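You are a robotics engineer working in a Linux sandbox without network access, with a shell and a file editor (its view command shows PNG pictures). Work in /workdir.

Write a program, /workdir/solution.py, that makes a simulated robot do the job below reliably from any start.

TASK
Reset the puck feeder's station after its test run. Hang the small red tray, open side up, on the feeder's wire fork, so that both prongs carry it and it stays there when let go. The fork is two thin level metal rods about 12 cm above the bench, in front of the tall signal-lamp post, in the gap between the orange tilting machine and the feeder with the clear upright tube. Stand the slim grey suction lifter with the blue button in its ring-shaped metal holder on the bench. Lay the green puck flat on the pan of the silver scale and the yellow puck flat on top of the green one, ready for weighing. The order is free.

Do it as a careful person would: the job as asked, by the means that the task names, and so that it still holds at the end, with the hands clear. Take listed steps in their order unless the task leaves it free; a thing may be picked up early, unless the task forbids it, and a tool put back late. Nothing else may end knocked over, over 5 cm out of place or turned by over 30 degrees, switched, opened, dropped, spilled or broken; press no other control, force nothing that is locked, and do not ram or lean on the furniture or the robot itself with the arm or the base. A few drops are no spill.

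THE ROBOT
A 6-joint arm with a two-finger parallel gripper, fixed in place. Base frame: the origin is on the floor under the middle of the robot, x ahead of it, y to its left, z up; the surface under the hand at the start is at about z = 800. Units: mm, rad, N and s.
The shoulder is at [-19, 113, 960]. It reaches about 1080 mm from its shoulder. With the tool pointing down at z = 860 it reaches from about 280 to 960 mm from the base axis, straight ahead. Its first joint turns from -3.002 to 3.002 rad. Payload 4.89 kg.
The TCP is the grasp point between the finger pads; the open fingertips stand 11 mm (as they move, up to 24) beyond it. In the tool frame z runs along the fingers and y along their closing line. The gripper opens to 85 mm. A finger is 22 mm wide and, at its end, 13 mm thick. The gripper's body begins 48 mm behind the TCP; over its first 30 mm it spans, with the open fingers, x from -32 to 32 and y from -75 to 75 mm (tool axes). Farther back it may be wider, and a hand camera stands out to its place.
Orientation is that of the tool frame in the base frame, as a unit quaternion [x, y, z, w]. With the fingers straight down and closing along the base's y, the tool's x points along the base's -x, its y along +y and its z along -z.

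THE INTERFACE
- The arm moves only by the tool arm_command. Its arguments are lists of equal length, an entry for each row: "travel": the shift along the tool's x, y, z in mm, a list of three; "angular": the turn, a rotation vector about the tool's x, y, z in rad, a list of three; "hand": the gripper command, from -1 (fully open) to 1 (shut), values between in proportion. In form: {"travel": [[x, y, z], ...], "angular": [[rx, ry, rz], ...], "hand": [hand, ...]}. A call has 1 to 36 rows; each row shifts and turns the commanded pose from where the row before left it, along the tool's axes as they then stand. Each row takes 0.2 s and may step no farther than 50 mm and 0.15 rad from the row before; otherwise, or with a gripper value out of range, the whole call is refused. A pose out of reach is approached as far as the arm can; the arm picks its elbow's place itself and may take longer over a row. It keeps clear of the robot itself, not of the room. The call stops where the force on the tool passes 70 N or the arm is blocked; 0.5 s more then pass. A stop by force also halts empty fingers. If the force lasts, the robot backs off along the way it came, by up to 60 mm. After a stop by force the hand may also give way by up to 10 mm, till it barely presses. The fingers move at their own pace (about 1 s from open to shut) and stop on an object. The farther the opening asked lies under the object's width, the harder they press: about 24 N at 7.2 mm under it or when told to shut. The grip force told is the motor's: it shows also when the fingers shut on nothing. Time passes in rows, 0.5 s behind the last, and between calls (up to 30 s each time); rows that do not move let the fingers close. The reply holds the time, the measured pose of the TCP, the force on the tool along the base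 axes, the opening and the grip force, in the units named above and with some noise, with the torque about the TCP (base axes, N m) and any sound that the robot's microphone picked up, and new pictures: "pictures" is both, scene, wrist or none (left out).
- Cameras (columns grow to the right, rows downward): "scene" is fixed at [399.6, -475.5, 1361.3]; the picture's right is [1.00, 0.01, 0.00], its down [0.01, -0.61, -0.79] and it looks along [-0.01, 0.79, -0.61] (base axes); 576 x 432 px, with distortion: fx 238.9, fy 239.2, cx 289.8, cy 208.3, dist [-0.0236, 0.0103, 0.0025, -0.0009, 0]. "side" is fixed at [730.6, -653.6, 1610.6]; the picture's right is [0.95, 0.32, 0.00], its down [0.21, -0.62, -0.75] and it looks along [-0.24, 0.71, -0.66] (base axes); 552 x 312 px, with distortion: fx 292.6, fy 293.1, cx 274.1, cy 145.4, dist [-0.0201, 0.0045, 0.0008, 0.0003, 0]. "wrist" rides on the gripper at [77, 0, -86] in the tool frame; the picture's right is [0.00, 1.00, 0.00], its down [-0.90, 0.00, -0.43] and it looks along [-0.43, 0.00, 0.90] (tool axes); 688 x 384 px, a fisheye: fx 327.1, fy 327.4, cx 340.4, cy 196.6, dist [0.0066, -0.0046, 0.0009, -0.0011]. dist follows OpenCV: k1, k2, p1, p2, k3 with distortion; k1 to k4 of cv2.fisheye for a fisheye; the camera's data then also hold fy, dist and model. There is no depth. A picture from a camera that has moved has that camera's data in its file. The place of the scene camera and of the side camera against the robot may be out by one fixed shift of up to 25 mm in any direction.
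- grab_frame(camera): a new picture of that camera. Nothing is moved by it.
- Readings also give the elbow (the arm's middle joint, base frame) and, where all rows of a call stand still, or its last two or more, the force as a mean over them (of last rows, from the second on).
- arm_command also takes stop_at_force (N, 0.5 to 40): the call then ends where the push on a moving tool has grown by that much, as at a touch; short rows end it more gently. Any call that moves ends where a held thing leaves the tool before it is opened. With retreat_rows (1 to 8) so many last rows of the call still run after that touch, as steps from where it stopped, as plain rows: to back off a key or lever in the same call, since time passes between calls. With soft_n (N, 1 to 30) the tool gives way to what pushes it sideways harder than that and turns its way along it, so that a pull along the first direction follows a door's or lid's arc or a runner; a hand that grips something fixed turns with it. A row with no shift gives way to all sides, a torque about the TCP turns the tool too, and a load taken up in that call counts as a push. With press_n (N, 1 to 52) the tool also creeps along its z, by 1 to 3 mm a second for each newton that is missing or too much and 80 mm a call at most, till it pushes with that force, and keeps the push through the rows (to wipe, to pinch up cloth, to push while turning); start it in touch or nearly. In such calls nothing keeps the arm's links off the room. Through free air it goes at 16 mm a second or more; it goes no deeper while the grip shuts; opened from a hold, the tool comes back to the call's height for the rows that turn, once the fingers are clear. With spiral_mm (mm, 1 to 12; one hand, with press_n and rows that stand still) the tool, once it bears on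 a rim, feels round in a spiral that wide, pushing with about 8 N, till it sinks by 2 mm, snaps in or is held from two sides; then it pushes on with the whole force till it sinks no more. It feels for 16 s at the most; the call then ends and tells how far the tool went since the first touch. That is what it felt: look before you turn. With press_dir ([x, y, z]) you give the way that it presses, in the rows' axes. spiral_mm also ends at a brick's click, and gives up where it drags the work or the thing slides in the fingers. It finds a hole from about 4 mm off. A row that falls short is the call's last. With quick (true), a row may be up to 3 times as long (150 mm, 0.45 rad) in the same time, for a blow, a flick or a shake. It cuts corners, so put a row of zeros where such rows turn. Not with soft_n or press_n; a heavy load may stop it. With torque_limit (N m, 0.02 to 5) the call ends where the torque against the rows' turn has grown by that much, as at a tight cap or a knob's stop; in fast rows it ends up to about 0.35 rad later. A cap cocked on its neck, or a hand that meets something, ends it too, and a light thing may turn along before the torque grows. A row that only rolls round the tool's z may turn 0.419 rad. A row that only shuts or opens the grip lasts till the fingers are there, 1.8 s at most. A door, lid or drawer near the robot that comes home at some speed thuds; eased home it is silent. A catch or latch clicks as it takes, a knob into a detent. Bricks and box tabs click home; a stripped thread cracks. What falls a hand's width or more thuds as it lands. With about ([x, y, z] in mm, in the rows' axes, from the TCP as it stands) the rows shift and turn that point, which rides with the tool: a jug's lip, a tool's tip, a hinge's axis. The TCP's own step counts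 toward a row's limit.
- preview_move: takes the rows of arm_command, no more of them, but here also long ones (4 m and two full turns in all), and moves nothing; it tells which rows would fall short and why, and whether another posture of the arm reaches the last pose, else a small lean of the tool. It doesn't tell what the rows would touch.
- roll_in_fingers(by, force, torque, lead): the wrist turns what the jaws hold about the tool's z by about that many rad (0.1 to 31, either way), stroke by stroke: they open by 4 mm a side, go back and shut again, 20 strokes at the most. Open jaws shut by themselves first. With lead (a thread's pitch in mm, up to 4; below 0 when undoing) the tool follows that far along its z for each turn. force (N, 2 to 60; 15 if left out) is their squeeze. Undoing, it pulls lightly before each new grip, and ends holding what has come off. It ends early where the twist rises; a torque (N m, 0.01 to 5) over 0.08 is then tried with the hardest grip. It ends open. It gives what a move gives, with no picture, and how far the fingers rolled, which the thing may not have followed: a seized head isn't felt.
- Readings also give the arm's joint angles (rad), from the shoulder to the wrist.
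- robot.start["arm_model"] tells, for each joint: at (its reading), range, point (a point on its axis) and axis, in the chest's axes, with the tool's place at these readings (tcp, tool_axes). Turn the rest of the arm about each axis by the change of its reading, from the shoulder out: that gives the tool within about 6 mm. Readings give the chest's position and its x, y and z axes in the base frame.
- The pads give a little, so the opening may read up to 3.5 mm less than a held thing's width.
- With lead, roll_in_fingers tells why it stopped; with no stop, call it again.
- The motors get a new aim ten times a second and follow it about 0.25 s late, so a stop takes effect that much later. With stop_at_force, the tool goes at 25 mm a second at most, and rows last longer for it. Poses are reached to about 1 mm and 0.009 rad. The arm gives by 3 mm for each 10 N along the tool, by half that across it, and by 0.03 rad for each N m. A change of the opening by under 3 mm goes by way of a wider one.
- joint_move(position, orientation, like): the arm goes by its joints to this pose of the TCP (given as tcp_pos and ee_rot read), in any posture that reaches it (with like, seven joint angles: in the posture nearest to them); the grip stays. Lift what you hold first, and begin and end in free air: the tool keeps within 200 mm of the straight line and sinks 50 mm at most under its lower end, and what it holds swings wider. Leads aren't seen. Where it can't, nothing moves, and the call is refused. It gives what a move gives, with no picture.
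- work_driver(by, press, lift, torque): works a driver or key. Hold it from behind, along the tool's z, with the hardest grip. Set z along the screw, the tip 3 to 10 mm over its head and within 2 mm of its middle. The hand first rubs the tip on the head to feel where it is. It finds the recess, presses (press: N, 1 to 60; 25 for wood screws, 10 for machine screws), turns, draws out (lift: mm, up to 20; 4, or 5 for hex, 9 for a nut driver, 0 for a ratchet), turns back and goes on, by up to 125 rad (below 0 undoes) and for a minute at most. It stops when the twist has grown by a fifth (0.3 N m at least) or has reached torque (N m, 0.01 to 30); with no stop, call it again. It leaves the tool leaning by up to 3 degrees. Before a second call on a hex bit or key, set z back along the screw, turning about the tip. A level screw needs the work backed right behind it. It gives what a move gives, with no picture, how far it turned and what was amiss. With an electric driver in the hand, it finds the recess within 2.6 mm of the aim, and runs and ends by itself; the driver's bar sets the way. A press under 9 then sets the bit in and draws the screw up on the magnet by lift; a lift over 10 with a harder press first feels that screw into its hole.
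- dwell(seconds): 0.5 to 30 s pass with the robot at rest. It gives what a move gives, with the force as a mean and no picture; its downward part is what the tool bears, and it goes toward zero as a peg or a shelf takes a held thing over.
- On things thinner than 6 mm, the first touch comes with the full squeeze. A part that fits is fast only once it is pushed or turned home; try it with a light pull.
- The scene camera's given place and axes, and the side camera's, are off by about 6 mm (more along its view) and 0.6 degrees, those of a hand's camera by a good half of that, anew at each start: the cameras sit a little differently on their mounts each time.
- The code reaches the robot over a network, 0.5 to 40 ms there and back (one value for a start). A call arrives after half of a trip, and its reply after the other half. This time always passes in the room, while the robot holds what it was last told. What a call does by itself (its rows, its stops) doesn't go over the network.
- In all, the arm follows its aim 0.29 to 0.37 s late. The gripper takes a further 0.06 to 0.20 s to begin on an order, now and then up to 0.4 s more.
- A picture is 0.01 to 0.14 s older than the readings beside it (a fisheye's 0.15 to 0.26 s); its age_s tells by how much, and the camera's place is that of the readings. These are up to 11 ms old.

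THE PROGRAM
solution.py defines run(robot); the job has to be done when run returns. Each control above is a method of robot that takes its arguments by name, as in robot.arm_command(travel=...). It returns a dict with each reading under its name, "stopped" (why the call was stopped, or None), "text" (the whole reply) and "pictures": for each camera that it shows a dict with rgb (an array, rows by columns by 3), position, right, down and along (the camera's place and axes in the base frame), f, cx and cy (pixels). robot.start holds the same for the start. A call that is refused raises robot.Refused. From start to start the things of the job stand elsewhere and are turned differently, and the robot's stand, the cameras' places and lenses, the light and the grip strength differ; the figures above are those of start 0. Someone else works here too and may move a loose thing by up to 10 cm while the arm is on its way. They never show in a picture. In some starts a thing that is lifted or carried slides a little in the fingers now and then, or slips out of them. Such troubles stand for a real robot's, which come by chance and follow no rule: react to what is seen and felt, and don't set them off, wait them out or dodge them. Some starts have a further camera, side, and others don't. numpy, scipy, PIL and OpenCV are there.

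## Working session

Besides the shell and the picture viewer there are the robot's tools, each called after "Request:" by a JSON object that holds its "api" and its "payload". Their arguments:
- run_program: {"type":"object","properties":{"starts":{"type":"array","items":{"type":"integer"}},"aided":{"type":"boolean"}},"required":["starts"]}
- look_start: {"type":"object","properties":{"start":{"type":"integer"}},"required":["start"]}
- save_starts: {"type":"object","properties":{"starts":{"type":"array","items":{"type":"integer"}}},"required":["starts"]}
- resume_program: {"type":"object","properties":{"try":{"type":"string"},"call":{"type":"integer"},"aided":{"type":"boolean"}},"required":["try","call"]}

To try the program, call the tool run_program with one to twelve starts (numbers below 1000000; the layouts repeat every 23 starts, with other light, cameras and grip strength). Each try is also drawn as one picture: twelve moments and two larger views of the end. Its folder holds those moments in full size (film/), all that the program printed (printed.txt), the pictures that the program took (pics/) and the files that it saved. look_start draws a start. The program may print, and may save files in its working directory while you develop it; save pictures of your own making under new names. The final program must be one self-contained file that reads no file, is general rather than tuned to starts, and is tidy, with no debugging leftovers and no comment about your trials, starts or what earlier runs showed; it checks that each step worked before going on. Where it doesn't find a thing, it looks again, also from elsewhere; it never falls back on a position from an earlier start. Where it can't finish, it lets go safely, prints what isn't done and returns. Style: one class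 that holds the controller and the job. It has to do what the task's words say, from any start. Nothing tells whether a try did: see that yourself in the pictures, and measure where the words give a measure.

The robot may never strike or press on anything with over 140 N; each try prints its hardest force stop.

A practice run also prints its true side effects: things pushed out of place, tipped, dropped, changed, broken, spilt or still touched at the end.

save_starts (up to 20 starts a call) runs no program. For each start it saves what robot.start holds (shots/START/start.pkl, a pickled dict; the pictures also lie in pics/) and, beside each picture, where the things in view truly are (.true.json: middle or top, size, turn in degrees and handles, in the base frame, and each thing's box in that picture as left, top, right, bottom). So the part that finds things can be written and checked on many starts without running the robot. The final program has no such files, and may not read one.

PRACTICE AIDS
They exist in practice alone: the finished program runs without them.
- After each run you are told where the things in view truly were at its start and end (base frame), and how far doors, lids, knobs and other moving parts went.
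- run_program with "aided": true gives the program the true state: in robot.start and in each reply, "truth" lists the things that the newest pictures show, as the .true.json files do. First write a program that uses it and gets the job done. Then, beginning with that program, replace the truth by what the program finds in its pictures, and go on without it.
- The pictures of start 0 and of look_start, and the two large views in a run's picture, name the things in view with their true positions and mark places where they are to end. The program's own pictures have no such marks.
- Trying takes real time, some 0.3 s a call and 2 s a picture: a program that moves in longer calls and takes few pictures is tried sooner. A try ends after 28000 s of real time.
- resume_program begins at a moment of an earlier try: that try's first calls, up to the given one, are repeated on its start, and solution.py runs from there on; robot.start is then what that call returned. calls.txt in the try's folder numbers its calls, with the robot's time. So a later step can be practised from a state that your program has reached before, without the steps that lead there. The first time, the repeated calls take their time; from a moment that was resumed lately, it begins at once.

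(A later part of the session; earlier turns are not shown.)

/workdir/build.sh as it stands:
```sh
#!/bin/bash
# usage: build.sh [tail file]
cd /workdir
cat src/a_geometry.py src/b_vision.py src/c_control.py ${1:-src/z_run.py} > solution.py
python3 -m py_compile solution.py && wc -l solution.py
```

```bash
cd /workdir && cat src/a_geometry.py
```

```text
"""Reset the puck feeder's station: lifter into its holder, pucks onto the scale, tray onto the fork.

Lengths are in mm and angles in rad.  A tool pose is (x, y, z, heading, lean): the fingers close
along a level line, and their tips lean from straight down toward the heading, away from the hand
camera.  The pose of a thing is a 4 x 4 matrix with its origin in the middle of its underside.
The station's own frame has its origin under the fork, x away from the robot and y along the
bench's slots toward the fence; where that frame lies is found anew in the pictures.
"""
import contextlib
import functools
import itertools
from types import SimpleNamespace

import cv2
import numpy as np
from scipy.optimize import least_squares
from scipy.spatial.transform import Rotation

DEG = np.pi / 180
ALL_ROUND = np.arange(-12, 12) * 15 * DEG
BENCH = 800.0
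FULLY_OPEN = 85.0
CAMERA_AT = np.array([77.0, 0.0, -86.0])
LOOKOUT_HEIGHT = 1270.0
ARM_FLOOR = BENCH + 70  # the wrist and the forearm stay above this height
MAST_SWING = 108 * DEG  # of the first joint, to the right, where the arm meets the mast on its stand
MAST_GAP = 80.0  # how far to the right the elbow may lean back before it meets that mast
SIGHT_ANGLE = 17 * DEG  # from the tool's z to a line of sight that passes clear of the fingers


# ---------------------------------------------------------------- geometry

def unit(vector):
    return vector / np.maximum(np.linalg.norm(vector, axis=-1, keepdims=True), 1e-9)


def wrap(angle):
    return (angle + np.pi) % (2 * np.pi) - np.pi


def frame(position=(0, 0, 0), turn=(0, 0, 0)):
    """The 4 x 4 pose with this position and rotation vector."""
    matrix = np.eye(4)
    matrix[:3, :3] = Rotation.from_rotvec(np.array(turn, float)).as_matrix()
    matrix[:3, 3] = position
    return matrix


def apply(matrix, points):
    return np.asarray(points, float) @ matrix[:3, :3].T + matrix[:3, 3]


def heading_of(matrix, column=0):
    return np.arctan2(matrix[1, column], matrix[0, column])


def slant_of(matrix):
    """The angle between a thing's own z and the vertical."""
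    return np.arccos(np.clip(matrix[2, 2], -1, 1))


def tool_axes(poses):
    """The rotation matrices of tool poses."""
    poses = np.asarray(poses, float)
    ch, sh, cl, sl = np.cos(poses[..., 3]), np.sin(poses[..., 3]), np.cos(poses[..., 4]), np.sin(poses[..., 4])
    rows = [[-ch * cl, -sh, ch * sl], [-sh * cl, ch, sh * sl], [-sl, 0 * sl, -cl]]
    return np.stack([np.stack(row, -1) for row in rows], -2)


def tool_frame(pose):
    matrix = frame(pose[:3])
    matrix[:3, :3] = tool_axes(pose)
    return matrix


def shifted(pose, back=0.0, up=0.0):
    """Tool poses drawn back along the fingers and raised."""
    result = np.array(pose, float)
    result[..., :3] += np.array([0, 0, up]) - back * tool_axes(pose)[..., 2]
    return result


def aimed(point, headings, leans, back=0.0):
    """Tool poses at every heading and lean whose fingers point at this point, `back` short of it."""
    heading, lean = (values.ravel() for values in np.meshgrid(headings, leans, indexing="ij"))
    poses = np.c_[np.tile(point, (len(lean), 1)), heading, lean]
    return shifted(poses, np.resize(back, len(lean))[:, None])


def interpolate(corners, step, turn_step):
    """Tool poses along a polyline, in steps no longer than those given."""
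    poses = [corners[0]]
    for a, b in zip(corners, corners[1:]):
        count = max(np.linalg.norm(b[:3] - a[:3]) / step, np.linalg.norm(b[3:] - a[3:]) / turn_step, 1)
        poses += list(np.linspace(a, b, int(np.ceil(count)) + 1)[1:])
    return np.array(poses)


def prism(place, size, radius=0.0):
    """A solid about the middle of `place` whose edges along z are rounded."""
    return place, np.array(size, float) / 2, radius


def block(x, y, z, radius=0.0):
    """An upright solid between these bounds."""
    return prism(frame(np.mean([x, y, z], 1)), np.ptp([x, y, z], 1), radius)


def placed(place, solid):
    """A solid that is given in the frame `place`, in the base frame."""
    return (place @ solid[0], *solid[1:])


def distance_to(solid, points):
    place, half, radius = solid
    local = np.abs((points - place[:3, 3]) @ place[:3, :3]) - half
    x, y, z = local[..., 0] + radius, local[..., 1] + radius, local[..., 2]
    flat = np.hypot(np.maximum(x, 0), np.maximum(y, 0)) + np.minimum(np.maximum(x, y), 0) - radius
    return np.hypot(np.maximum(flat, 0), np.maximum(z, 0)) + np.minimum(np.maximum(flat, z), 0)


def room_among(solids, centres, radii, ample=40.0):
    """For each set of balls the least distance from these solids, up to `ample`."""
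    room = np.full(len(centres), ample)
    for first in range(0, len(centres), 256):
        batch = slice(first, first + 256)
        low, high = centres[batch].min(0) - radii[:, None] - ample, centres[batch].max(0) + radii[:, None] + ample
        for place, half, radius in solids:
            extent = np.abs(place[:3, :3]) @ half
            near = ((low < place[:3, 3] + extent) & (high > place[:3, 3] - extent)).all(1)
            if near.any():
                gaps = distance_to((place, half, radius), centres[batch, near]) - radii[near]
                room[batch] = np.minimum(room[batch], gaps.min(1))
    return room


def outline(size, radius, heights):
    """Points round a rounded rectangle, or a circle, at each of these heights."""
    angle = (np.arange(48) + 0.5) * np.pi / 24
    ring = np.c_[np.cos(angle), np.sin(angle)]
    ring = radius * ring + np.sign(ring) * (np.array(size) / 2 - radius)
    return np.array([[x, y, z] for z in heights for x, y in ring])


def circle(radius, *heights):
    return outline((2 * radius, 2 * radius), radius, heights)


def finger_reach(opening):
    """How far the fingertips stand beyond the TCP."""
    return np.sqrt(57 ** 2 - (opening / 2 - 6) ** 2) - 33


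def floor_grips(point, headings, leans, width):
    """Tool poses whose shut fingertips reach just past a point of the floor and stay just above it."""
    tips = aimed(point, headings, leans)
    sine = np.sin(tips[:, 4])
    tips[:, :3] += np.c_[10 * sine * np.cos(tips[:, 3]), 10 * sine * np.sin(tips[:, 3]), 3 + 11 * np.abs(sine)]
    return shifted(tips, finger_reach(width))


def hand_balls(opening):
    """Balls (x, y, z, radius) that cover the hand, in the tool frame; the fingers come first."""
    half, tip = opening / 2, finger_reach(opening)
    balls = [(x, s * (half + 6.5), tip - z, 7) for s in (-1, 1) for x in (-5, 5) for z in (7, 19, 31)]
    for s in (-1, 1):
        balls += [(0, s * (half + 16), tip - 57, 16), (0, s * (half / 2 + 18), -55, 19), (0, s * 20, -80, 21),
                  (0, s * 70, -42, 8), (0, s * 66, -66, 8), (0, s * 62, -95, 9)]
        balls += [(-53, s * 15, z, 2) for z in (-89, -110, -130)]
    balls += [(0, 0, z, 39) for z in (-115, -145, -175, -205, -235, -262)]
    return np.array(balls + [(84, 0, -100, 21), (55, 0, -120, 10)], float)


FINGER_BALLS = 12


# ---------------------------------------------------------------- the station and its things

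CRADLE = frame((-137, -136, 1057), (0, 41 * DEG, 0))
FIXTURES = {
    "cradle": prism(CRADLE, (167, 314, 60)),
    "cradle flange": prism(CRADLE @ frame((0, -79, 38)), (72, 72, 18), 36),
    "cradle gearbox": prism(frame((-137, -328, 1057), (90 * DEG, 0, 0)), (102, 102, 72), 51),
    "cradle motor": block((-203, -118), (-368, -300), (850, 1090), 15),
    "cradle upright": block((-222, -50), (-330, -295), (800, 930)),
    "cradle neck": block((-190, -90), (-330, -295), (930, 1060)),
    "cradle far upright": block((-222, -62), (25, 60), (800, 1060)),
    "cradle hose": block((-60, 40), (-20, 85), (800, 865), 20),
    "cradle frame": block((-222, -50), (-330, 60), (800, 845)),
    "cradle foot": block((-233, -38), (-352, 75), (800, 814)),
    "feeder head": block((39, 340), (-40, 40), (1033, 1078)),
    "feeder sensor": block((88, 125), (-58, -40), (1030, 1055)),
    "feeder tube": block((43, 113), (-35, 35), (1078, 1260), 35),
    "feeder column": block((132, 245), (-48, 48), (800, 1035)),
    "feeder foot": block((72, 312), (-98, 98), (800, 814)),
    "feeder handle": block((130, 230), (-137, -60), (800, 848)),
    "fork": block((-32, 32), (-71, 78), (920, 931)),
    "lamp post": block((-5, 40), (82, 125), (800, 1800)),
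    "fence": block((-400, 1000), (150, 200), (800, 1250)),
    "rack": block((335, 700), (-150, 100), (800, 1150)),
    "pocket table": block((266, 620), (-540, -230), (970, 990)),
    "pocket table load": block((280, 620), (-520, -245), (990, 1030)),
    "pocket table foot": block((322, 620), (-515, -225), (800, 970)),
    "pocket table cable": prism(frame((279, -281, 845), (0, -40 * DEG, 0)), (26, 26, 110), 13),
    "pocket table cable loop": block((234, 320), (-320, -252), (882, 970), 15),
    "pendant": block((224, 480), (-797, -688), (800, 1015)),
    "pendant foot": block((282, 430), (-740, -648), (800, 900)),
    "holder": block((101, 147), (-798, -748), (800, 867), 15),
    "holder foot": block((102, 146), (-764, -720), (800, 809)),
}
LOOSE_THINGS_BOUND = block((-400, 330), (-1000, -150), (800, 945))
BENCH_EDGE = -365.0
WORK_AREA = (-420, 400), (-1090, 120)
SPARE_AREA = (-260, 180), (-640, -400)
OPEN_MIDDLE = 50, -500
LONGEST_CARRY = 1800.0  # the cost of a route above which a thing is first set down nearer to its goal
HUBS = list(itertools.product((-230, -90, 50, 140), (-300, -440, -560)))
SURVEY = [  # what is looked at (x, y), from how far, at what heading and slant in degrees
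    (-150, -470, 420, 80, 15), (130, -330, 420, 40, 25), (140, -560, 400, -50, 10), (124, -775, 330, 5, 42),
    (124, -775, 330, -100, 5), (-250, -700, 400, -75, 15), (-250, -660, 400, 20, 0)]
WIDE_SURVEY = [
    (-280, -380, 380, 60, 30), (30, -120, 380, 100, 45), (250, -180, 380, 50, 50), (300, -400, 340, 0, 58),
    (280, -600, 380, 10, 40), (200, -900, 420, -50, 35), (-100, -930, 420, -80, 30), (0, -550, 420, 0, 0)]
FORK_VIEWS = [  # tool poses, with the angles in degrees
    (75, -170, 1000, 110, 35), (45, -150, 1000, 92, 36), (70, -230, 1000, 102, 38), (50, -190, 1030, 95, 30)]

HOLDER_AT = np.array([124.0, -775.0, BENCH])
HOLDER_BORE, HOLDER_RIM = 18.0, 66.0
SEAT_HEIGHT = 8.0  # of the lifter's suction cup above the bench when the holder carries it
PRONG_X, PRONG_TOP, PRONG_TIP_RISE = 29.0, 925.0, 6.0
FORK_LEAN = 38 * DEG  # at which the hand fits between the cradle's flange and the feeder's head

PUCK_RADIUS, PUCK_HEIGHT = 27.0, 20.0
TRAY_SIZE, TRAY_WALL = (120.0, 90.0, 35.0), 2.8
LIFTER_RADIUS, LIFTER_BAND, LIFTER_TOP = 15.0, 118.5, 133.0
LIFTER_GRIP = 103.0
SCALE_SIZE, PAN_OFFSET, TARE_BUTTON = (170.0, 220.0, 18.0), 18.0, (55.0, -86.0, 0.0)
STACK_HEIGHT = BENCH + SCALE_SIZE[2] + PUCK_HEIGHT

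JOB = "lifter", "tray", "green puck", "yellow puck"
MOST_TRIES = 15
CARRIERS = {  # what a thing comes close to when it is put where it belongs
    "lifter": ("holder", "holder foot", "bench"), "tray": ("fork",),
    "green puck": ("scale", "bench"), "yellow puck": ("scale", "green puck"),
}
SIZES = {  # overall size and the radius of the upright edges
    "lifter": ((31, 31, LIFTER_TOP), 15.5),
    "yellow puck": ((54, 54, PUCK_HEIGHT), PUCK_RADIUS),
    "green puck": ((54, 54, PUCK_HEIGHT), PUCK_RADIUS),
    "tray": (TRAY_SIZE, 8.5),
    "scale": (SCALE_SIZE, 15.0),
    "block tray": ((200, 140, 25), 8.0),
}
SUPPORTS = {  # heights above the bench at which a thing's underside may rest
    "green puck": (0, SCALE_SIZE[2], SCALE_SIZE[2] + PUCK_HEIGHT),
    "yellow puck": (0, SCALE_SIZE[2], SCALE_SIZE[2] + PUCK_HEIGHT),
    "tray": (0, PRONG_TOP - BENCH),
    "block tray": (0,),
}
GRIPS = {  # the opening beforehand, the width when held, and how far that may be off
    "lifter": (60.0, 30.0, 3.5), "green puck": (76.0, 53.5, 4.0), "yellow puck": (76.0, 53.5, 4.0),
    "tray": (30.0, 3.0, 1.8),
}
GRIP_PLAY = (4, 0.7, 4, 0.01, 0.08, 0.01)  # likely shifts and turns of a load between the pads, in the tool's axes
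SETTLING = (4, 2, 4, 0.2, 0.15, 0.1)  # the same for a propped thing, as the pads close on it
PUCK = np.r_[circle(PUCK_RADIUS, 1, PUCK_HEIGHT - 1), circle(PUCK_RADIUS - 1, 0, PUCK_HEIGHT)]
LIFTER_BODY = block((-14, 14), (-14, 14), (39, 129), 14)
PARTS = {  # the convex parts whose outlines show in a layer of a picture
    "lifter": [("dark", np.r_[circle(12.5, 33, 129.5), circle(15.1, 36.5, 126)]), ("blue", circle(15.8, 112.5, 122)),
               ("dark", np.r_[circle(9.7, 0, 2), circle(6, 12)]), ("blue", circle(9.2, 132, LIFTER_TOP))],
    "green puck": [("green", PUCK)],
    "yellow puck": [("yellow", PUCK)],
    "tray": [("red", np.r_[outline((120.3, 90.3), 8.5, (2, 34.3)), outline((117, 87), 7, (0,))])],
    "block tray": [("blue", outline((200, 140), 8, (0, 16)))],
}


def middle_of(name, place):
    return apply(place, (0, 0, SIZES[name][0][2] / 2))


def solid_of(name, place):
    size, radius = SIZES[name]
    middle = place.copy()
    middle[:3, 3] = middle_of(name, place)
    return prism(middle, size, radius)


def tray_grips(place, direct):
    """Tool poses that pinch a wall of the tray, and a cost for each; the `direct` ones suit the fork."""
    x, y = (np.array(TRAY_SIZE[:2]) - TRAY_WALL) / 2
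    liked, leans, depth, spots = FORK_LEAN, FORK_LEAN + np.array([0, -2]) * DEG, 13, [(0, -27, -y), (2, 27, y)]
    if not direct:
        liked, leans, depth = 10 * DEG, np.arange(-50, 51, 10) * DEG, 19
        spots = [(turn, 0, side * y) for turn in (0, 2) for side in (-1, 1)]
        spots += [(turn, side * x, 0) for turn in (1, 3) for side in (-1, 1)]
    grips, costs = [], []
    for turn, x, y in spots:
        wall = place @ frame((x, y, TRAY_SIZE[2] - depth), (0, 0, turn * np.pi / 2))
        heading, off_plumb = heading_of(wall, 1) - np.pi / 2, abs(wall[2, 1])
        square = np.arctan2(-wall[0, 2] * np.cos(heading) - wall[1, 2] * np.sin(heading), wall[2, 2])
        grips.append(aimed(wall[:3, 3], [heading], square + leans, finger_reach(GRIPS["tray"][1])))
        costs.append(2 * np.abs(leans - liked) + (5 * off_plumb if off_plumb < 0.5 else np.inf))
    return np.concatenate(grips), np.concatenate(costs)


def puck_grips(place, direct):
    """Tool poses that grip a lying or upended puck across its width, and a cost for each."""
    width = GRIPS["green puck"][1]
    if slant_of(place) > 60 * DEG:
        headings, leans = heading_of(place, 2) + np.array([0, np.pi]), np.array([-65, -55, -47, 40, 47]) * DEG
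        grips = aimed(middle_of("green puck", place), headings, leans, finger_reach(width) - 3)
        return grips, 2 * np.abs(grips[:, 4] + 55 * DEG)
    leans = np.arange(-30, 41, 10) if direct else np.arange(-80, 51, 10)
    grips = floor_grips(place[:3, 3], ALL_ROUND, leans * DEG, width)
    return grips, 2 * np.abs(grips[:, 4])


def lifter_grips(place, direct):
    """Tool poses that grip the standing or fallen lifter's body, and a cost for each."""
    if slant_of(place) < 45 * DEG:
        leans = np.arange(5, 46, 10) if direct else np.arange(-75, 76, 10)
        grips = aimed(apply(place, (0, 0, LIFTER_GRIP)), ALL_ROUND, leans * DEG)
        return grips, 2 * np.abs(grips[:, 4] - 25 * DEG)
    leans = np.arange(-65, -14, 10) if direct else np.arange(-75, 46, 10)
    headings = heading_of(place, 2) + np.array([0] if direct else [0, np.pi])
    spots = apply(place, [(0, 0, z) for z in ((90,) if direct else (50, 75, 100))])
    propped = middle_of("lifter", place)[2] > BENCH + LIFTER_RADIUS + 6
    spots[:, 2] -= 8 if propped and not direct else LIFTER_RADIUS
    grips = np.concatenate([floor_grips(spot, headings, leans * DEG, GRIPS["lifter"][1]) for spot in spots])
    return grips, 2 * np.abs(grips[:, 4] + 45 * DEG * direct)


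def grip_poses(name, place, direct):
    """Tool poses that grip a thing at `place`, and a cost for each.

    The `direct` ones suit the thing's goal; the others are many more and serve to get it out of a corner.
    """
    return {"tray": tray_grips, "lifter": lifter_grips}.get(name, puck_grips)(place, direct)
```

```bash
cd /workdir && cat src/b_vision.py src/z_run.py
```

```text
# ---------------------------------------------------------------- pictures

HUES = {  # middle and half range of the hue in degrees, least saturation
    "red": (355, 10, 0.35), "orange": (17, 11, 0.5), "yellow": (47, 14, 0.4),
    "green": (138, 24, 0.18), "blue": (208, 22, 0.4),
}
BLOB = [(-100, -2, 1), (6, 18, -1)]  # the bands of a filter that answers to a filled shape


def project(shot, points):
    """The pixels at which the hand's fisheye shows these points."""
    local = (np.asarray(points, float) - shot.camera[:3, 3]) @ shot.camera[:3, :3]
    across = np.hypot(local[..., 0], local[..., 1]) + 1e-9
    angle = np.arctan2(across, local[..., 2])
    bent = angle * np.polyval([*shot.dist[::-1], 1], np.minimum(angle, 1.3) ** 2)
    return local[..., :2] * (bent / across)[..., None] * shot.focal + shot.centre


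def local_rays(shot, pixels):
    """The directions of pixels in the camera's own axes."""
    flat = (np.asarray(pixels, float) - shot.centre) / shot.focal
    bent = angle = np.linalg.norm(flat, axis=-1, keepdims=True) + 1e-9
    for _ in range(4):
        angle = bent / np.polyval([*shot.dist[::-1], 1], angle ** 2)
    return np.concatenate([flat / bent * np.sin(angle), np.cos(angle)], -1)


def sample(image, pixels):
    """The image's values at these pixels, and zero outside it."""
    pixels = np.asarray(pixels, np.float32)
    grid = pixels.reshape(-1, pixels.shape[-2], 2)
    return cv2.remap(image, grid, None, cv2.INTER_LINEAR).reshape(pixels.shape[:-1])


def clear_view(shot):
    """1 where the picture shows the room, 0 on the hand and outside the lens's circle."""
    mask = np.zeros(shot.rgb.shape[:2], np.uint8)
    cv2.circle(mask, tuple(int(c) for c in shot.centre), int(1.06 * shot.focal[0]), 1, -1)
    half, tip = shot.opening / 2, finger_reach(shot.opening)
    parts = [((-11, 11), (half, half + 9), (tip - 38, tip)),
             ((-14, 14), (half + 1, half + 15), (tip - 46, tip - 24)),
             ((-20, 20), (half + 1, half + 33), (tip - 72, tip - 44)),
             ((-20, 20), (2, half + 10), (-90, tip - 62)),
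             ((-7, 7), (60, 79), (-95, -35))]
    for side, bounds in itertools.product((-1, 1), parts):
        corners = np.array(list(itertools.product(*bounds))) * (1, side, 1)
        pixels = project(shot, apply(shot.tool, corners))
        cv2.fillConvexPoly(mask, cv2.convexHull(np.round(pixels).astype(np.int32)), 0)
    return cv2.erode(mask, np.ones((9, 9), np.uint8), borderValue=0).astype(np.float32)


def white_level(shots):
    """The colour of the bright grey bench, to take out exposure and colour cast."""
    pixels = np.concatenate([shot.rgb[shot.clear > 0][::7] for shot in shots]).astype(np.float32)
    top = pixels.max(1)
    return np.median(pixels[(top > np.median(top)) & (top < 245) & (np.ptp(pixels, axis=1) < 0.3 * top)], axis=0)


def layer(shot, kind):
    """How much each pixel looks like a colour of HUES, 'bright', 'dark' or 'edges'."""
    if kind not in shot.layers:
        rgb = shot.rgb.astype(np.float32) / shot.white
        if kind == "bright":
            image = rgb.mean(2)
        elif kind == "dark":
            image = np.clip(1 - rgb.max(2), 0, 1)
        elif kind == "edges":
            grey = np.log(cv2.GaussianBlur(rgb.mean(2), (0, 0), 0.8) + 0.15)
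            image = np.clip(np.hypot(cv2.Sobel(grey, -1, 1, 0), cv2.Sobel(grey, -1, 0, 1)) * 2 - 0.15, 0, 1)
        else:
            hue, saturation, value = cv2.split(cv2.cvtColor(cv2.GaussianBlur(rgb, (0, 0), 0.6), cv2.COLOR_RGB2HSV))
            middle, span, least = HUES[kind]
            off = np.abs((hue - middle + 180) % 360 - 180)
            core = ((off < span) & (saturation > least) & (value > 0.17)).astype(np.uint8)
            chroma = saturation * value * (off < span + 12)
            near = cv2.dilate(chroma * core, np.ones((5, 5), np.uint8))
            image = np.clip(chroma / np.maximum(near, 0.1), 0, 1) * (near > 0)
        shot.layers[kind] = image.astype(np.float32)
    return shot.layers[kind]


def mean_over(shots, kind, points, least=1):
    """A layer's mean over the pictures that show these points, and how many do."""
    total = count = 0
    for shot in shots:
        pixels = project(shot, points)
        seen = sample(shot.clear, pixels)
        total, count = total + seen * sample(layer(shot, kind), pixels), count + seen
    return total / np.maximum(count, least), count


def plane(place, x, y, z, step):
    """A level grid of points in the frame `place`: rows along its y, columns along its x."""
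    gx, gy = np.meshgrid(np.arange(x[0], x[1] + 1e-6, step), np.arange(y[0], y[1] + 1e-6, step))
    return apply(place, np.stack([gx, gy, np.full_like(gx, z)], -1))


def slot_heading(shots):
    """The direction across the bench's slots, up to a half turn."""
    angles, weights = [], []
    for shot in shots:
        grid = plane(frame(shot.camera[:3, 3] * (1, 1, 0)), (-350, 350), (-350, 350), BENCH, 2.0)
        pixels = project(shot, grid)
        image = cv2.GaussianBlur(sample(layer(shot, "bright"), pixels), (0, 0), 1.0)
        seen = cv2.erode(sample(shot.clear, pixels), np.ones((9, 9), np.uint8)) > 0.9
        slope = cv2.Scharr(image, -1, 1, 0) + 1j * cv2.Scharr(image, -1, 0, 1)
        doubled = cv2.blur((slope ** 2).real, (9, 9)) + 1j * cv2.blur((slope ** 2).imag, (9, 9))
        angles.append(np.angle(doubled[seen]))
        weights.append(np.sqrt(np.abs(doubled[seen])))
    angles, weights = np.concatenate(angles), np.concatenate(weights)
    counts, edges = np.histogram(angles, 90, (-np.pi, np.pi), weights=weights)
    best = edges[counts.argmax()] + np.pi / 90
    for width in (6 * DEG, 4 * DEG, 3 * DEG, 3 * DEG):
        off = wrap(angles - best)
        best += np.average(off, weights=weights * np.exp(-(off / width) ** 2))
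    return wrap(best) / 2


def mount_error(shots):
    """How the hand camera truly sits against its given place, from features seen in several pictures."""
    sift = cv2.SIFT_create(contrastThreshold=0.015, enable_precise_upscale=True)
    features = []
    for shot in shots:
        grey = np.clip(150 * layer(shot, "bright"), 0, 255).astype(np.uint8)
        keys, codes = sift.detectAndCompute(grey, cv2.erode(shot.clear, np.ones((9, 9))).astype(np.uint8))
        features.append((local_rays(shot, [key.pt for key in keys]), np.sqrt(codes / codes.sum(1, keepdims=True))))
    places = np.array([shot.given for shot in shots])
    matches = []
    for (i, (rays_i, codes_i)), (j, (rays_j, codes_j)) in itertools.combinations(enumerate(features), 2):
        unlike = 1 - codes_i @ codes_j.T
        partner, (best, second) = unlike.argmin(1), np.partition(unlike, 1, axis=1)[:, :2].T
        u, v = rays_i @ places[i, :3, :3].T, rays_j[partner] @ places[j, :3, :3].T
        base, normal = places[j, :3, 3] - places[i, :3, 3], np.cross(u, v)
        spread = np.linalg.norm(normal, axis=1) + 1e-9
        ranges = np.array([(np.cross(base, w) * normal).sum(1) / spread ** 2 for w in (v, u)])
        good = ((unlike.argmin(0)[partner] == np.arange(len(u))) & (best < 0.7 * second) & (spread > 0.08)
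                & (ranges.min(0) > 100) & (ranges.max(0) < 900) & (np.abs(normal @ base) < 20 * spread)
                & (places[i, 2, 3] + ranges[0] * u[:, 2] > BENCH - 20))
        matches += [(i, j, *rays_i[k], *rays_j[partner[k]], np.hypot(*ranges[:, k])) for k in np.flatnonzero(good)]
    if len(matches) < 40:
        return np.eye(4)
    matches = np.array(matches)
    first, second = matches[:, :2].astype(int).T

    def misses(error):
        true = places @ frame(error[:3], error[3:])
        u = np.einsum("nij,nj->ni", true[first, :3, :3], matches[:, 2:5])
        v = np.einsum("nij,nj->ni", true[second, :3, :3], matches[:, 5:8])
        gap = ((true[second, :3, 3] - true[first, :3, 3]) * unit(np.cross(u, v))).sum(1)
        return np.r_[gap / matches[:, 8] / 0.001, error[:3] / 4, error[3:] / 0.007]

    error = np.zeros(6)
    for scale in (5, 2, 1):
        error = least_squares(misses, error, loss="cauchy", f_scale=scale, x_scale=[1] * 3 + [0.003] * 3).x
    return frame(error[:3], error[3:])


def stencil(size, radius, step, bands, turn=0.0):
    """A filter that weighs bands (from, to, weight) of the distance outward from a rounded rectangle."""
    reach = step * np.ceil((np.hypot(*size) / 2 + bands[-1][1]) / step)
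    grid = plane(frame(turn=(0, 0, -turn)), (-reach, reach), (-reach, reach), 0, step)
    outward = distance_to(prism(np.eye(4), (*size, 1e4), radius), grid)
    masks = [(outward >= low) & (outward < high) for low, high, _ in bands]
    return sum(band[2] * mask / mask.sum() for band, mask in zip(bands, masks)).astype(np.float32)


def best_match(image, grid, kernel):
    """The point of the grid at which a filter answers most, and that answer."""
    answer = cv2.filter2D(image.astype(np.float32), -1, kernel)
    row, column = np.unravel_index(answer.argmax(), answer.shape)
    near = np.s_[max(row - 2, 0):row + 3, max(column - 2, 0):column + 3]
    weights = np.maximum(answer[near] - np.median(answer[near]), 1e-9)
    return np.average(grid[near].reshape(-1, 3), 0, weights.ravel()), answer.max()


def holder_ring(shots, station, reach, step):
    """The middle of the holder's bright rim, and how plainly it shows."""
    x, y, _ = HOLDER_AT
    grid = plane(station, (x - reach, x + reach), (y - reach, y + reach), BENCH + HOLDER_RIM, step)
    bright, _ = mean_over(shots, "bright", grid)
    ring = stencil((2 * HOLDER_BORE,) * 2, HOLDER_BORE, step, [(-5, -1, -0.6), (0.5, 3.5, 1), (5, 9, -0.4)])
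    return best_match(bright, grid, ring)


def in_sight(shot, points, screens):
    """Which points none of these solids hides from the camera."""
    rays = points[:, None] + unit(shot.camera[:3, 3] - points)[:, None] * np.geomspace(4, 140, 16)[:, None]
    return np.all([distance_to(solid, rays).min(1) > 0 for solid in screens], axis=0)


def outline_edges(shot, kind, body, place, reach, screens):
    """Points of a convex body's outline, their normals, and the nearby edge pixels (nan where none shows)."""
    sight = apply(place, body) - shot.camera[:3, 3]
    ahead = unit(sight.mean(0))
    flat = sight @ np.linalg.svd(ahead[None])[2][1:].T / np.maximum(sight @ ahead, 1)[:, None]
    order = cv2.convexHull(flat.astype(np.float32), returnPoints=False).ravel()
    order = np.r_[order, order[0]]
    along = np.r_[0, np.cumsum(np.linalg.norm(np.diff(flat[order], axis=0), axis=1))]
    marks = np.linspace(0, along[-1], int(np.clip(along[-1] * shot.focal[0] / 3, 16, 120)), endpoint=False)
    points = np.stack([np.interp(marks, along, column) for column in body[order].T], -1)
    pixels = project(shot, apply(place, points))
    normals = unit(np.roll(pixels, 1, 0) - np.roll(pixels, -1, 0))[:, ::-1] * (1, -1)
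    normals *= np.sign((normals * (pixels - pixels.mean(0))).sum())
    steps = np.arange(-reach - 2, reach + 2.1, 0.5)
    probes = pixels[:, None] + steps[:, None] * normals[:, None]
    seen = (sample(shot.clear, probes).min(1) > 0.9) & in_sight(shot, apply(place, points), screens)
    values = sample(layer(shot, kind), probes)
    drop = cv2.filter2D(values, -1, np.array([[1, 1, 1, 1, 0, -1, -1, -1, -1]], np.float32) / 4)[:, 3:-3]
    steps = steps[3:-3]
    peak = (drop * (1 - 0.3 * np.abs(steps) / reach))[:, 1:-1].argmax(1) + 1
    before, top, after = (drop[np.arange(len(peak)), peak + k] for k in (-1, 0, 1))
    offset = steps[peak] + np.clip(0.25 * (before - after) / np.minimum(before - 2 * top + after, -1e-6), -0.5, 0.5)
    offset[top < 0.15] = np.nan
    return points[seen], normals[seen], (pixels + offset[:, None] * normals)[seen]


def fit_outline(shots, name, place, pivot, spread, screens=()):
    """Fit a thing's outline to the pictures, starting from `place`.

    `spread` holds its likely shifts along and turns about the axes of `pivot`; zero holds one fixed.
    Returns the pose and the share of the outline in view that lies on an edge.
    """
    spread, relative = np.array(spread, float), np.linalg.inv(pivot) @ place
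    basis = np.diag(spread)[spread > 0]
    values = np.zeros(len(basis))

    def pose_of(values):
        change = values @ basis
        return pivot @ frame(change[:3], change[3:]) @ relative

    def misses(values):
        pose = pose_of(values)
        return np.concatenate([((project(shot, apply(pose, points)) - edges) * normals).sum(1)
                               for shot, points, normals, edges in found])

    def costs(values):
        off = np.nan_to_num(misses(values))
        return np.r_[off / (1 + (3 * off / reach) ** 2) ** 0.35, values]

    ranges = [np.linalg.norm(shot.camera[:3, 3] - place[:3, 3]) for shot in shots]
    middle = apply(place, [(0, 0, SIZES[name][0][2] / 2)])
    hidden = [sample(shot.clear, project(shot, middle))[0] < 0.5 for shot in shots]
    shots = [shots[k] for k in np.lexsort((ranges, hidden))[:5]]
    zoom = max(250 / min(ranges), 1)
    for reach in np.round(np.array([12, 7, 4, 2]) * zoom):
        own = [placed(pose_of(values), LIFTER_BODY)] if name == "lifter" else []
        found = [(shot, *outline_edges(shot, kind, body, pose_of(values), reach, [*screens, *own]))
                 for shot in shots for kind, body in PARTS[name]]
        values = least_squares(costs, values, max_nfev=10).x
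    hits = np.abs(misses(values)) < 1.5 * zoom
    return pose_of(values), hits.sum() / max(len(hits), 25)


def flat_matches(shots, kind, shape, bands, area, heights, turn_step=15):
    """For each turn of a level shape: how well it shows in a layer at all these heights, and its pose at the first."""
    size, radius = shape
    grid = plane(*area, BENCH + heights[0], 4.0)
    image = np.min([mean_over(shots, kind, grid + (0, 0, height - heights[0]), least=min(len(shots), 2))[0]
                    for height in heights], axis=0)
    found = []
    for turn in np.arange(0, 180, turn_step) * DEG if size[0] != size[1] else [0.0]:
        middle, answer = best_match(image, grid, stencil(size[:2], radius, 4.0, bands, turn))
        found.append((answer, frame(middle, (0, 0, turn + heading_of(area[0])))))
    return sorted(found, key=lambda match: -match[0])


def find_scale(shots, area):
    """The scale is a smooth plate among the slots; its y points away from the display and the tare button."""
    plate = [(-200, -6, -1.5), (-3, 3, 1)]
    answer, place = flat_matches(shots, "edges", SIZES["scale"], plate, area, [SCALE_SIZE[2]], 5)[0]
    ends = [mean_over(shots, "edges", plane(place, (-70, 70), (y - 14, y + 14), 0, 2.0))[0].mean() for y in (-86, 86)]
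    turn = np.pi if ends[1] > ends[0] else 0.0
    return place @ frame((0, 0, -SCALE_SIZE[2]), (0, 0, turn)) if answer > 0.35 else None


def flat_guesses(shots, name, area, supports):
    """Likely poses of a flat coloured thing at each height that it may rest at, at well different turns."""
    kind, tall, found = PARTS[name][0][0], SIZES[name][0][2], []
    for support in supports:
        kept = []
        for answer, place in flat_matches(shots, kind, SIZES[name], BLOB, area, support + tall * np.array([0.1, 0.9])):
            if answer > 0.25 and all(abs(place[:3, 0] @ other[:3, 0]) < 0.8 for _, other in kept):
                kept.append((answer, place @ frame((0, 0, -0.1 * tall))))
        found += kept
    return [place for _, place in sorted(found, key=lambda match: -match[0])]


def distinct(found, count):
    """The best few poses of (score, pose) pairs that lie well apart."""
    kept = []
    for _, place in sorted(found, key=lambda match: -match[0]):
        if len(kept) < count and all(np.linalg.norm((place - other)[:3, 2:] * (50, 1)) > 15 for other in kept):
            kept.append(place)
    return kept


def standing_guesses(shots, area):
    """Likely poses of the upright lifter: a blue spot on top of a slim dark body."""
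    spot_filter = stencil((18, 18), 9, 3.0, [(-9, -1, 1), (5, 15, -1)])
    probes = np.array([[(0, side, z) for z in (45, 62, 80, 98)] for side in (-8, 0, 8)])
    found = []
    for foot in (0, SEAT_HEIGHT):
        grid = plane(*area, BENCH + foot + LIFTER_TOP, 3.0)
        spot = cv2.filter2D(mean_over(shots, "blue", grid, least=min(len(shots), 2))[0], -1, spot_filter).ravel()
        best = np.argsort(spot)[-500:]
        feet = grid.reshape(-1, 3)[best] - (0, 0, LIFTER_TOP)
        dark, _ = mean_over(shots, "dark", feet[:, None, None] + probes)
        band, _ = mean_over(shots, "blue", feet + (0, 0, LIFTER_BAND))
        scores = spot[best] * (dark.mean(2).min(1) + dark.mean(1).min(1)) * (1 + band)
        found += [(scores[k], frame(feet[k])) for k in np.argsort(scores)[-60:]]
    return distinct(found, 3)


def lying_guesses(shots, area):
    """Likely poses of the fallen lifter: from a blue stripe a smooth dark body leads to a thin neck and a black cup."""
    step, turns, found = 2.0, np.arange(0, 360, 3) * DEG, []
    stripe_filter = stencil((10, 10), 5, step, [(-5, 0, 1), (4, 12, -1)])
    for height, slope in ((16, 0.0), (28, -0.14), (27, 0.25)):
        lift = slope * (LIFTER_BAND - LIFTER_TOP / 2)
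        grid = plane(*area, BENCH + height + lift, step)
        blue, _ = mean_over(shots, "blue", grid + (0, 0, LIFTER_RADIUS - 2))
        dark, _ = mean_over(shots, "dark", grid + (0, 0, 2 - lift))
        rows, columns = np.unravel_index(np.argsort(-cv2.filter2D(blue, -1, stripe_filter), None)[:400], blue.shape)

        def probe(image, along, aside):
            offsets = (np.array(along)[:, None] - LIFTER_BAND + 1j * np.array(aside)).ravel() / step
            spots = (columns + 1j * rows)[:, None, None] + np.exp(1j * turns)[:, None] * offsets
            values = [sample(image, np.stack([part.real, part.imag], -1)) for part in np.array_split(spots, 4)]
            return np.concatenate(values).reshape(len(rows), len(turns), len(along), len(aside))

        body = probe(dark, range(42, 95, 5), (-10, -3, 3, 10))
        rough = np.abs(np.diff(body, axis=2)).mean((2, 3))
        cup = probe(dark, (2, 6), (-4, 4)).mean((2, 3)) - probe(dark, (16, 22, 28), (0,)).mean((2, 3))
        stripe = probe(blue, (116, 120), (-9, 0, 9)).mean(2).min(2) - probe(blue, (80, 103), (-9, 0, 9)).mean(2).max(2)
        scores = np.maximum(stripe, 0) * (np.minimum(body.mean(2).min(2), 0.4) - 3 * rough + 0.3 * cup)
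        for spot, turn in zip(*np.unravel_index(np.argsort(-scores, None)[:50], scores.shape)):
            band = frame(grid[rows[spot], columns[spot]], (0, 0, turns[turn] + heading_of(area[0])))
            laid = band @ frame(turn=(0, np.pi / 2 - slope, 0)) @ frame((0, 0, -LIFTER_BAND))
            found.append((scores[spot, turn], laid))
    return distinct(found, 3)


def prong_offset(shots, station):
    """How far along the station's x the fork's two bright rods lie from where they are expected, or None."""
    grid = plane(station, (-60, 60), (-54, 20), PRONG_TOP - 0.5, 0.5)
    profile = np.median(mean_over(shots, "bright", grid)[0], 0)
    across = np.linspace(-60, 60, len(profile))
    offsets = np.arange(-20, 20, 0.25)
    rods = [np.interp(offsets + x, across, profile) for x in PRONG_X * np.array([[-1], [1]]).repeat(3) + (0, -4, 4) * 2]
    ridges = np.minimum(rods[0] - (rods[1] + rods[2]) / 2, rods[3] - (rods[4] + rods[5]) / 2)
    return offsets[ridges.argmax()] if ridges.max() > 0.07 else None


def rim_guesses(shots, name, area):
    """Poses of a puck that stands on its rim, facing every way, where its colour shows best."""
    core = [(-100, -12, 1), (6, 18, -1)]
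    answer, middle = flat_matches(shots, PARTS[name][0][0], SIZES[name], core, area, [PUCK_RADIUS])[0]
    upended = frame(turn=(0, np.pi / 2, 0)) @ frame((0, 0, -PUCK_HEIGHT / 2))
    return [middle @ frame(turn=(0, 0, turn * DEG)) @ upended for turn in range(0, 180, 30) if answer > 0.25]


def side_guesses(shots, area):
    """Likely poses of the tray on one of its long or short sides."""
    length, width, depth = TRAY_SIZE
    for across, tall, turn in ((length, width, 0), (width, length, np.pi / 2)):
        answer, middle = flat_matches(shots, "red", ((across, depth), 4), BLOB, area, [tall / 2, 5, tall - 5])[0]
        if answer > 0.25:
            yield middle @ frame(turn=(np.pi / 2, 0, 0)) @ frame((0, 0, -depth / 2), (0, 0, turn))


def opened_rightly(shots, place):
    """The tray's pose or its mirror image, which has the same outline: its underside is smooth, its inside isn't."""
    mirrored, votes = place @ frame((0, 0, TRAY_SIZE[2]), (np.pi, 0, 0)), 0.0
    for shot, (pose, sign) in itertools.product(shots, ((place, 1), (mirrored, -1))):
        facing = unit(shot.camera[:3, 3] - middle_of("tray", place)) @ pose[:3, 2]
        pixels = project(shot, plane(pose, (-48, 48), (-33, 33), TRAY_SIZE[2], 2.0))
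        seen = sample(shot.clear * cv2.erode(layer(shot, "red"), np.ones((5, 5))), pixels) > 0.5
        if facing > 0.3 and seen.mean() > 0.5:
            creases = np.percentile(sample(layer(shot, "edges"), pixels)[seen], 95)
            votes += sign * facing * np.clip(creases - 0.26, -0.15, 0.15)
    return place if votes >= 0 else mirrored


def guesses_for(shots, name, area, last):
    """Likely poses of a thing, the likeliest first.  With `last`, it is taken to rest as it did there."""
    if last is not None:
        yield last
    if name == "lifter":
        yield from standing_guesses(shots, area)
        yield from lying_guesses(shots, area)
        return
    yield from flat_guesses(shots, name, area, SUPPORTS[name] if last is None else [last[2, 3] - BENCH])
    if "puck" in name and last is None:
        yield from rim_guesses(shots, name, area)
    if name == "tray" and last is None:
        yield from side_guesses(shots, area)


def shares_of(name):
    """The share of a thing's outline that has to show, and the share that leaves no doubt."""
    return (0.36, 0.47) if name == "lifter" else (0.5, 0.8)


def find_thing(shots, name, area, screens, last=None):
    """A thing's pose as these pictures show it, or None; a usual rest is preferred to a slanting one."""
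    if name == "scale":
        return find_scale(shots, area)
    enough, plain = shares_of(name)
    best, best_score = None, 0.0
    for guess in guesses_for(shots, name, area, last):
        pivot = frame(middle_of(name, guess))
        place, share = fit_outline(shots, name, guess, pivot, (8, 8, 0, 0, 0, 0.15), screens)
        fits = [(place, share, 0.0)]
        if last is None and share < 0.85:
            fits.append((*fit_outline(shots, name, place, pivot, (8, 8, 8, 0.15, 0.15, 0.15), screens), 0.1))
        for place, share, handicap in fits:
            like_a_block = "puck" in name and slant_of(place) > 45 * DEG
            if share > enough + 0.2 * like_a_block and share - handicap > best_score:
                best, best_score = place, share - handicap
        if best_score > plain:
            break
    if name == "tray" and best is not None and slant_of(best) > 60 * DEG:
        return opened_rightly(shots, best)
    return best


def run(robot):
    StationReset(robot).run()
```

```bash
cd /workdir && ./build.sh && md5sum solution.py && tail -8 solution.py && grep -n "open(\|print(\|import " solution.py
```

```text
1511 solution.py
44186ee830d15638c12c4a3a9168980b  solution.py
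    def park(self):
        """End with the open hand high above the middle of the bench."""
        self.look_at(self.at(-20, -520), 480, heading_of(self.station), 10 * DEG)
        self.set_opening(FULLY_OPEN)


def run(robot):
    StationReset(robot).run()
9:import contextlib
10:import functools
11:import itertools
12:from types import SimpleNamespace
14:import cv2
15:import numpy as np
16:from scipy.optimize import least_squares
17:from scipy.spatial.transform import Rotation
1470:            print(f"trouble: {trouble}")
1502:        print("not done: " + ", ".join(undone) if undone else "done")
```

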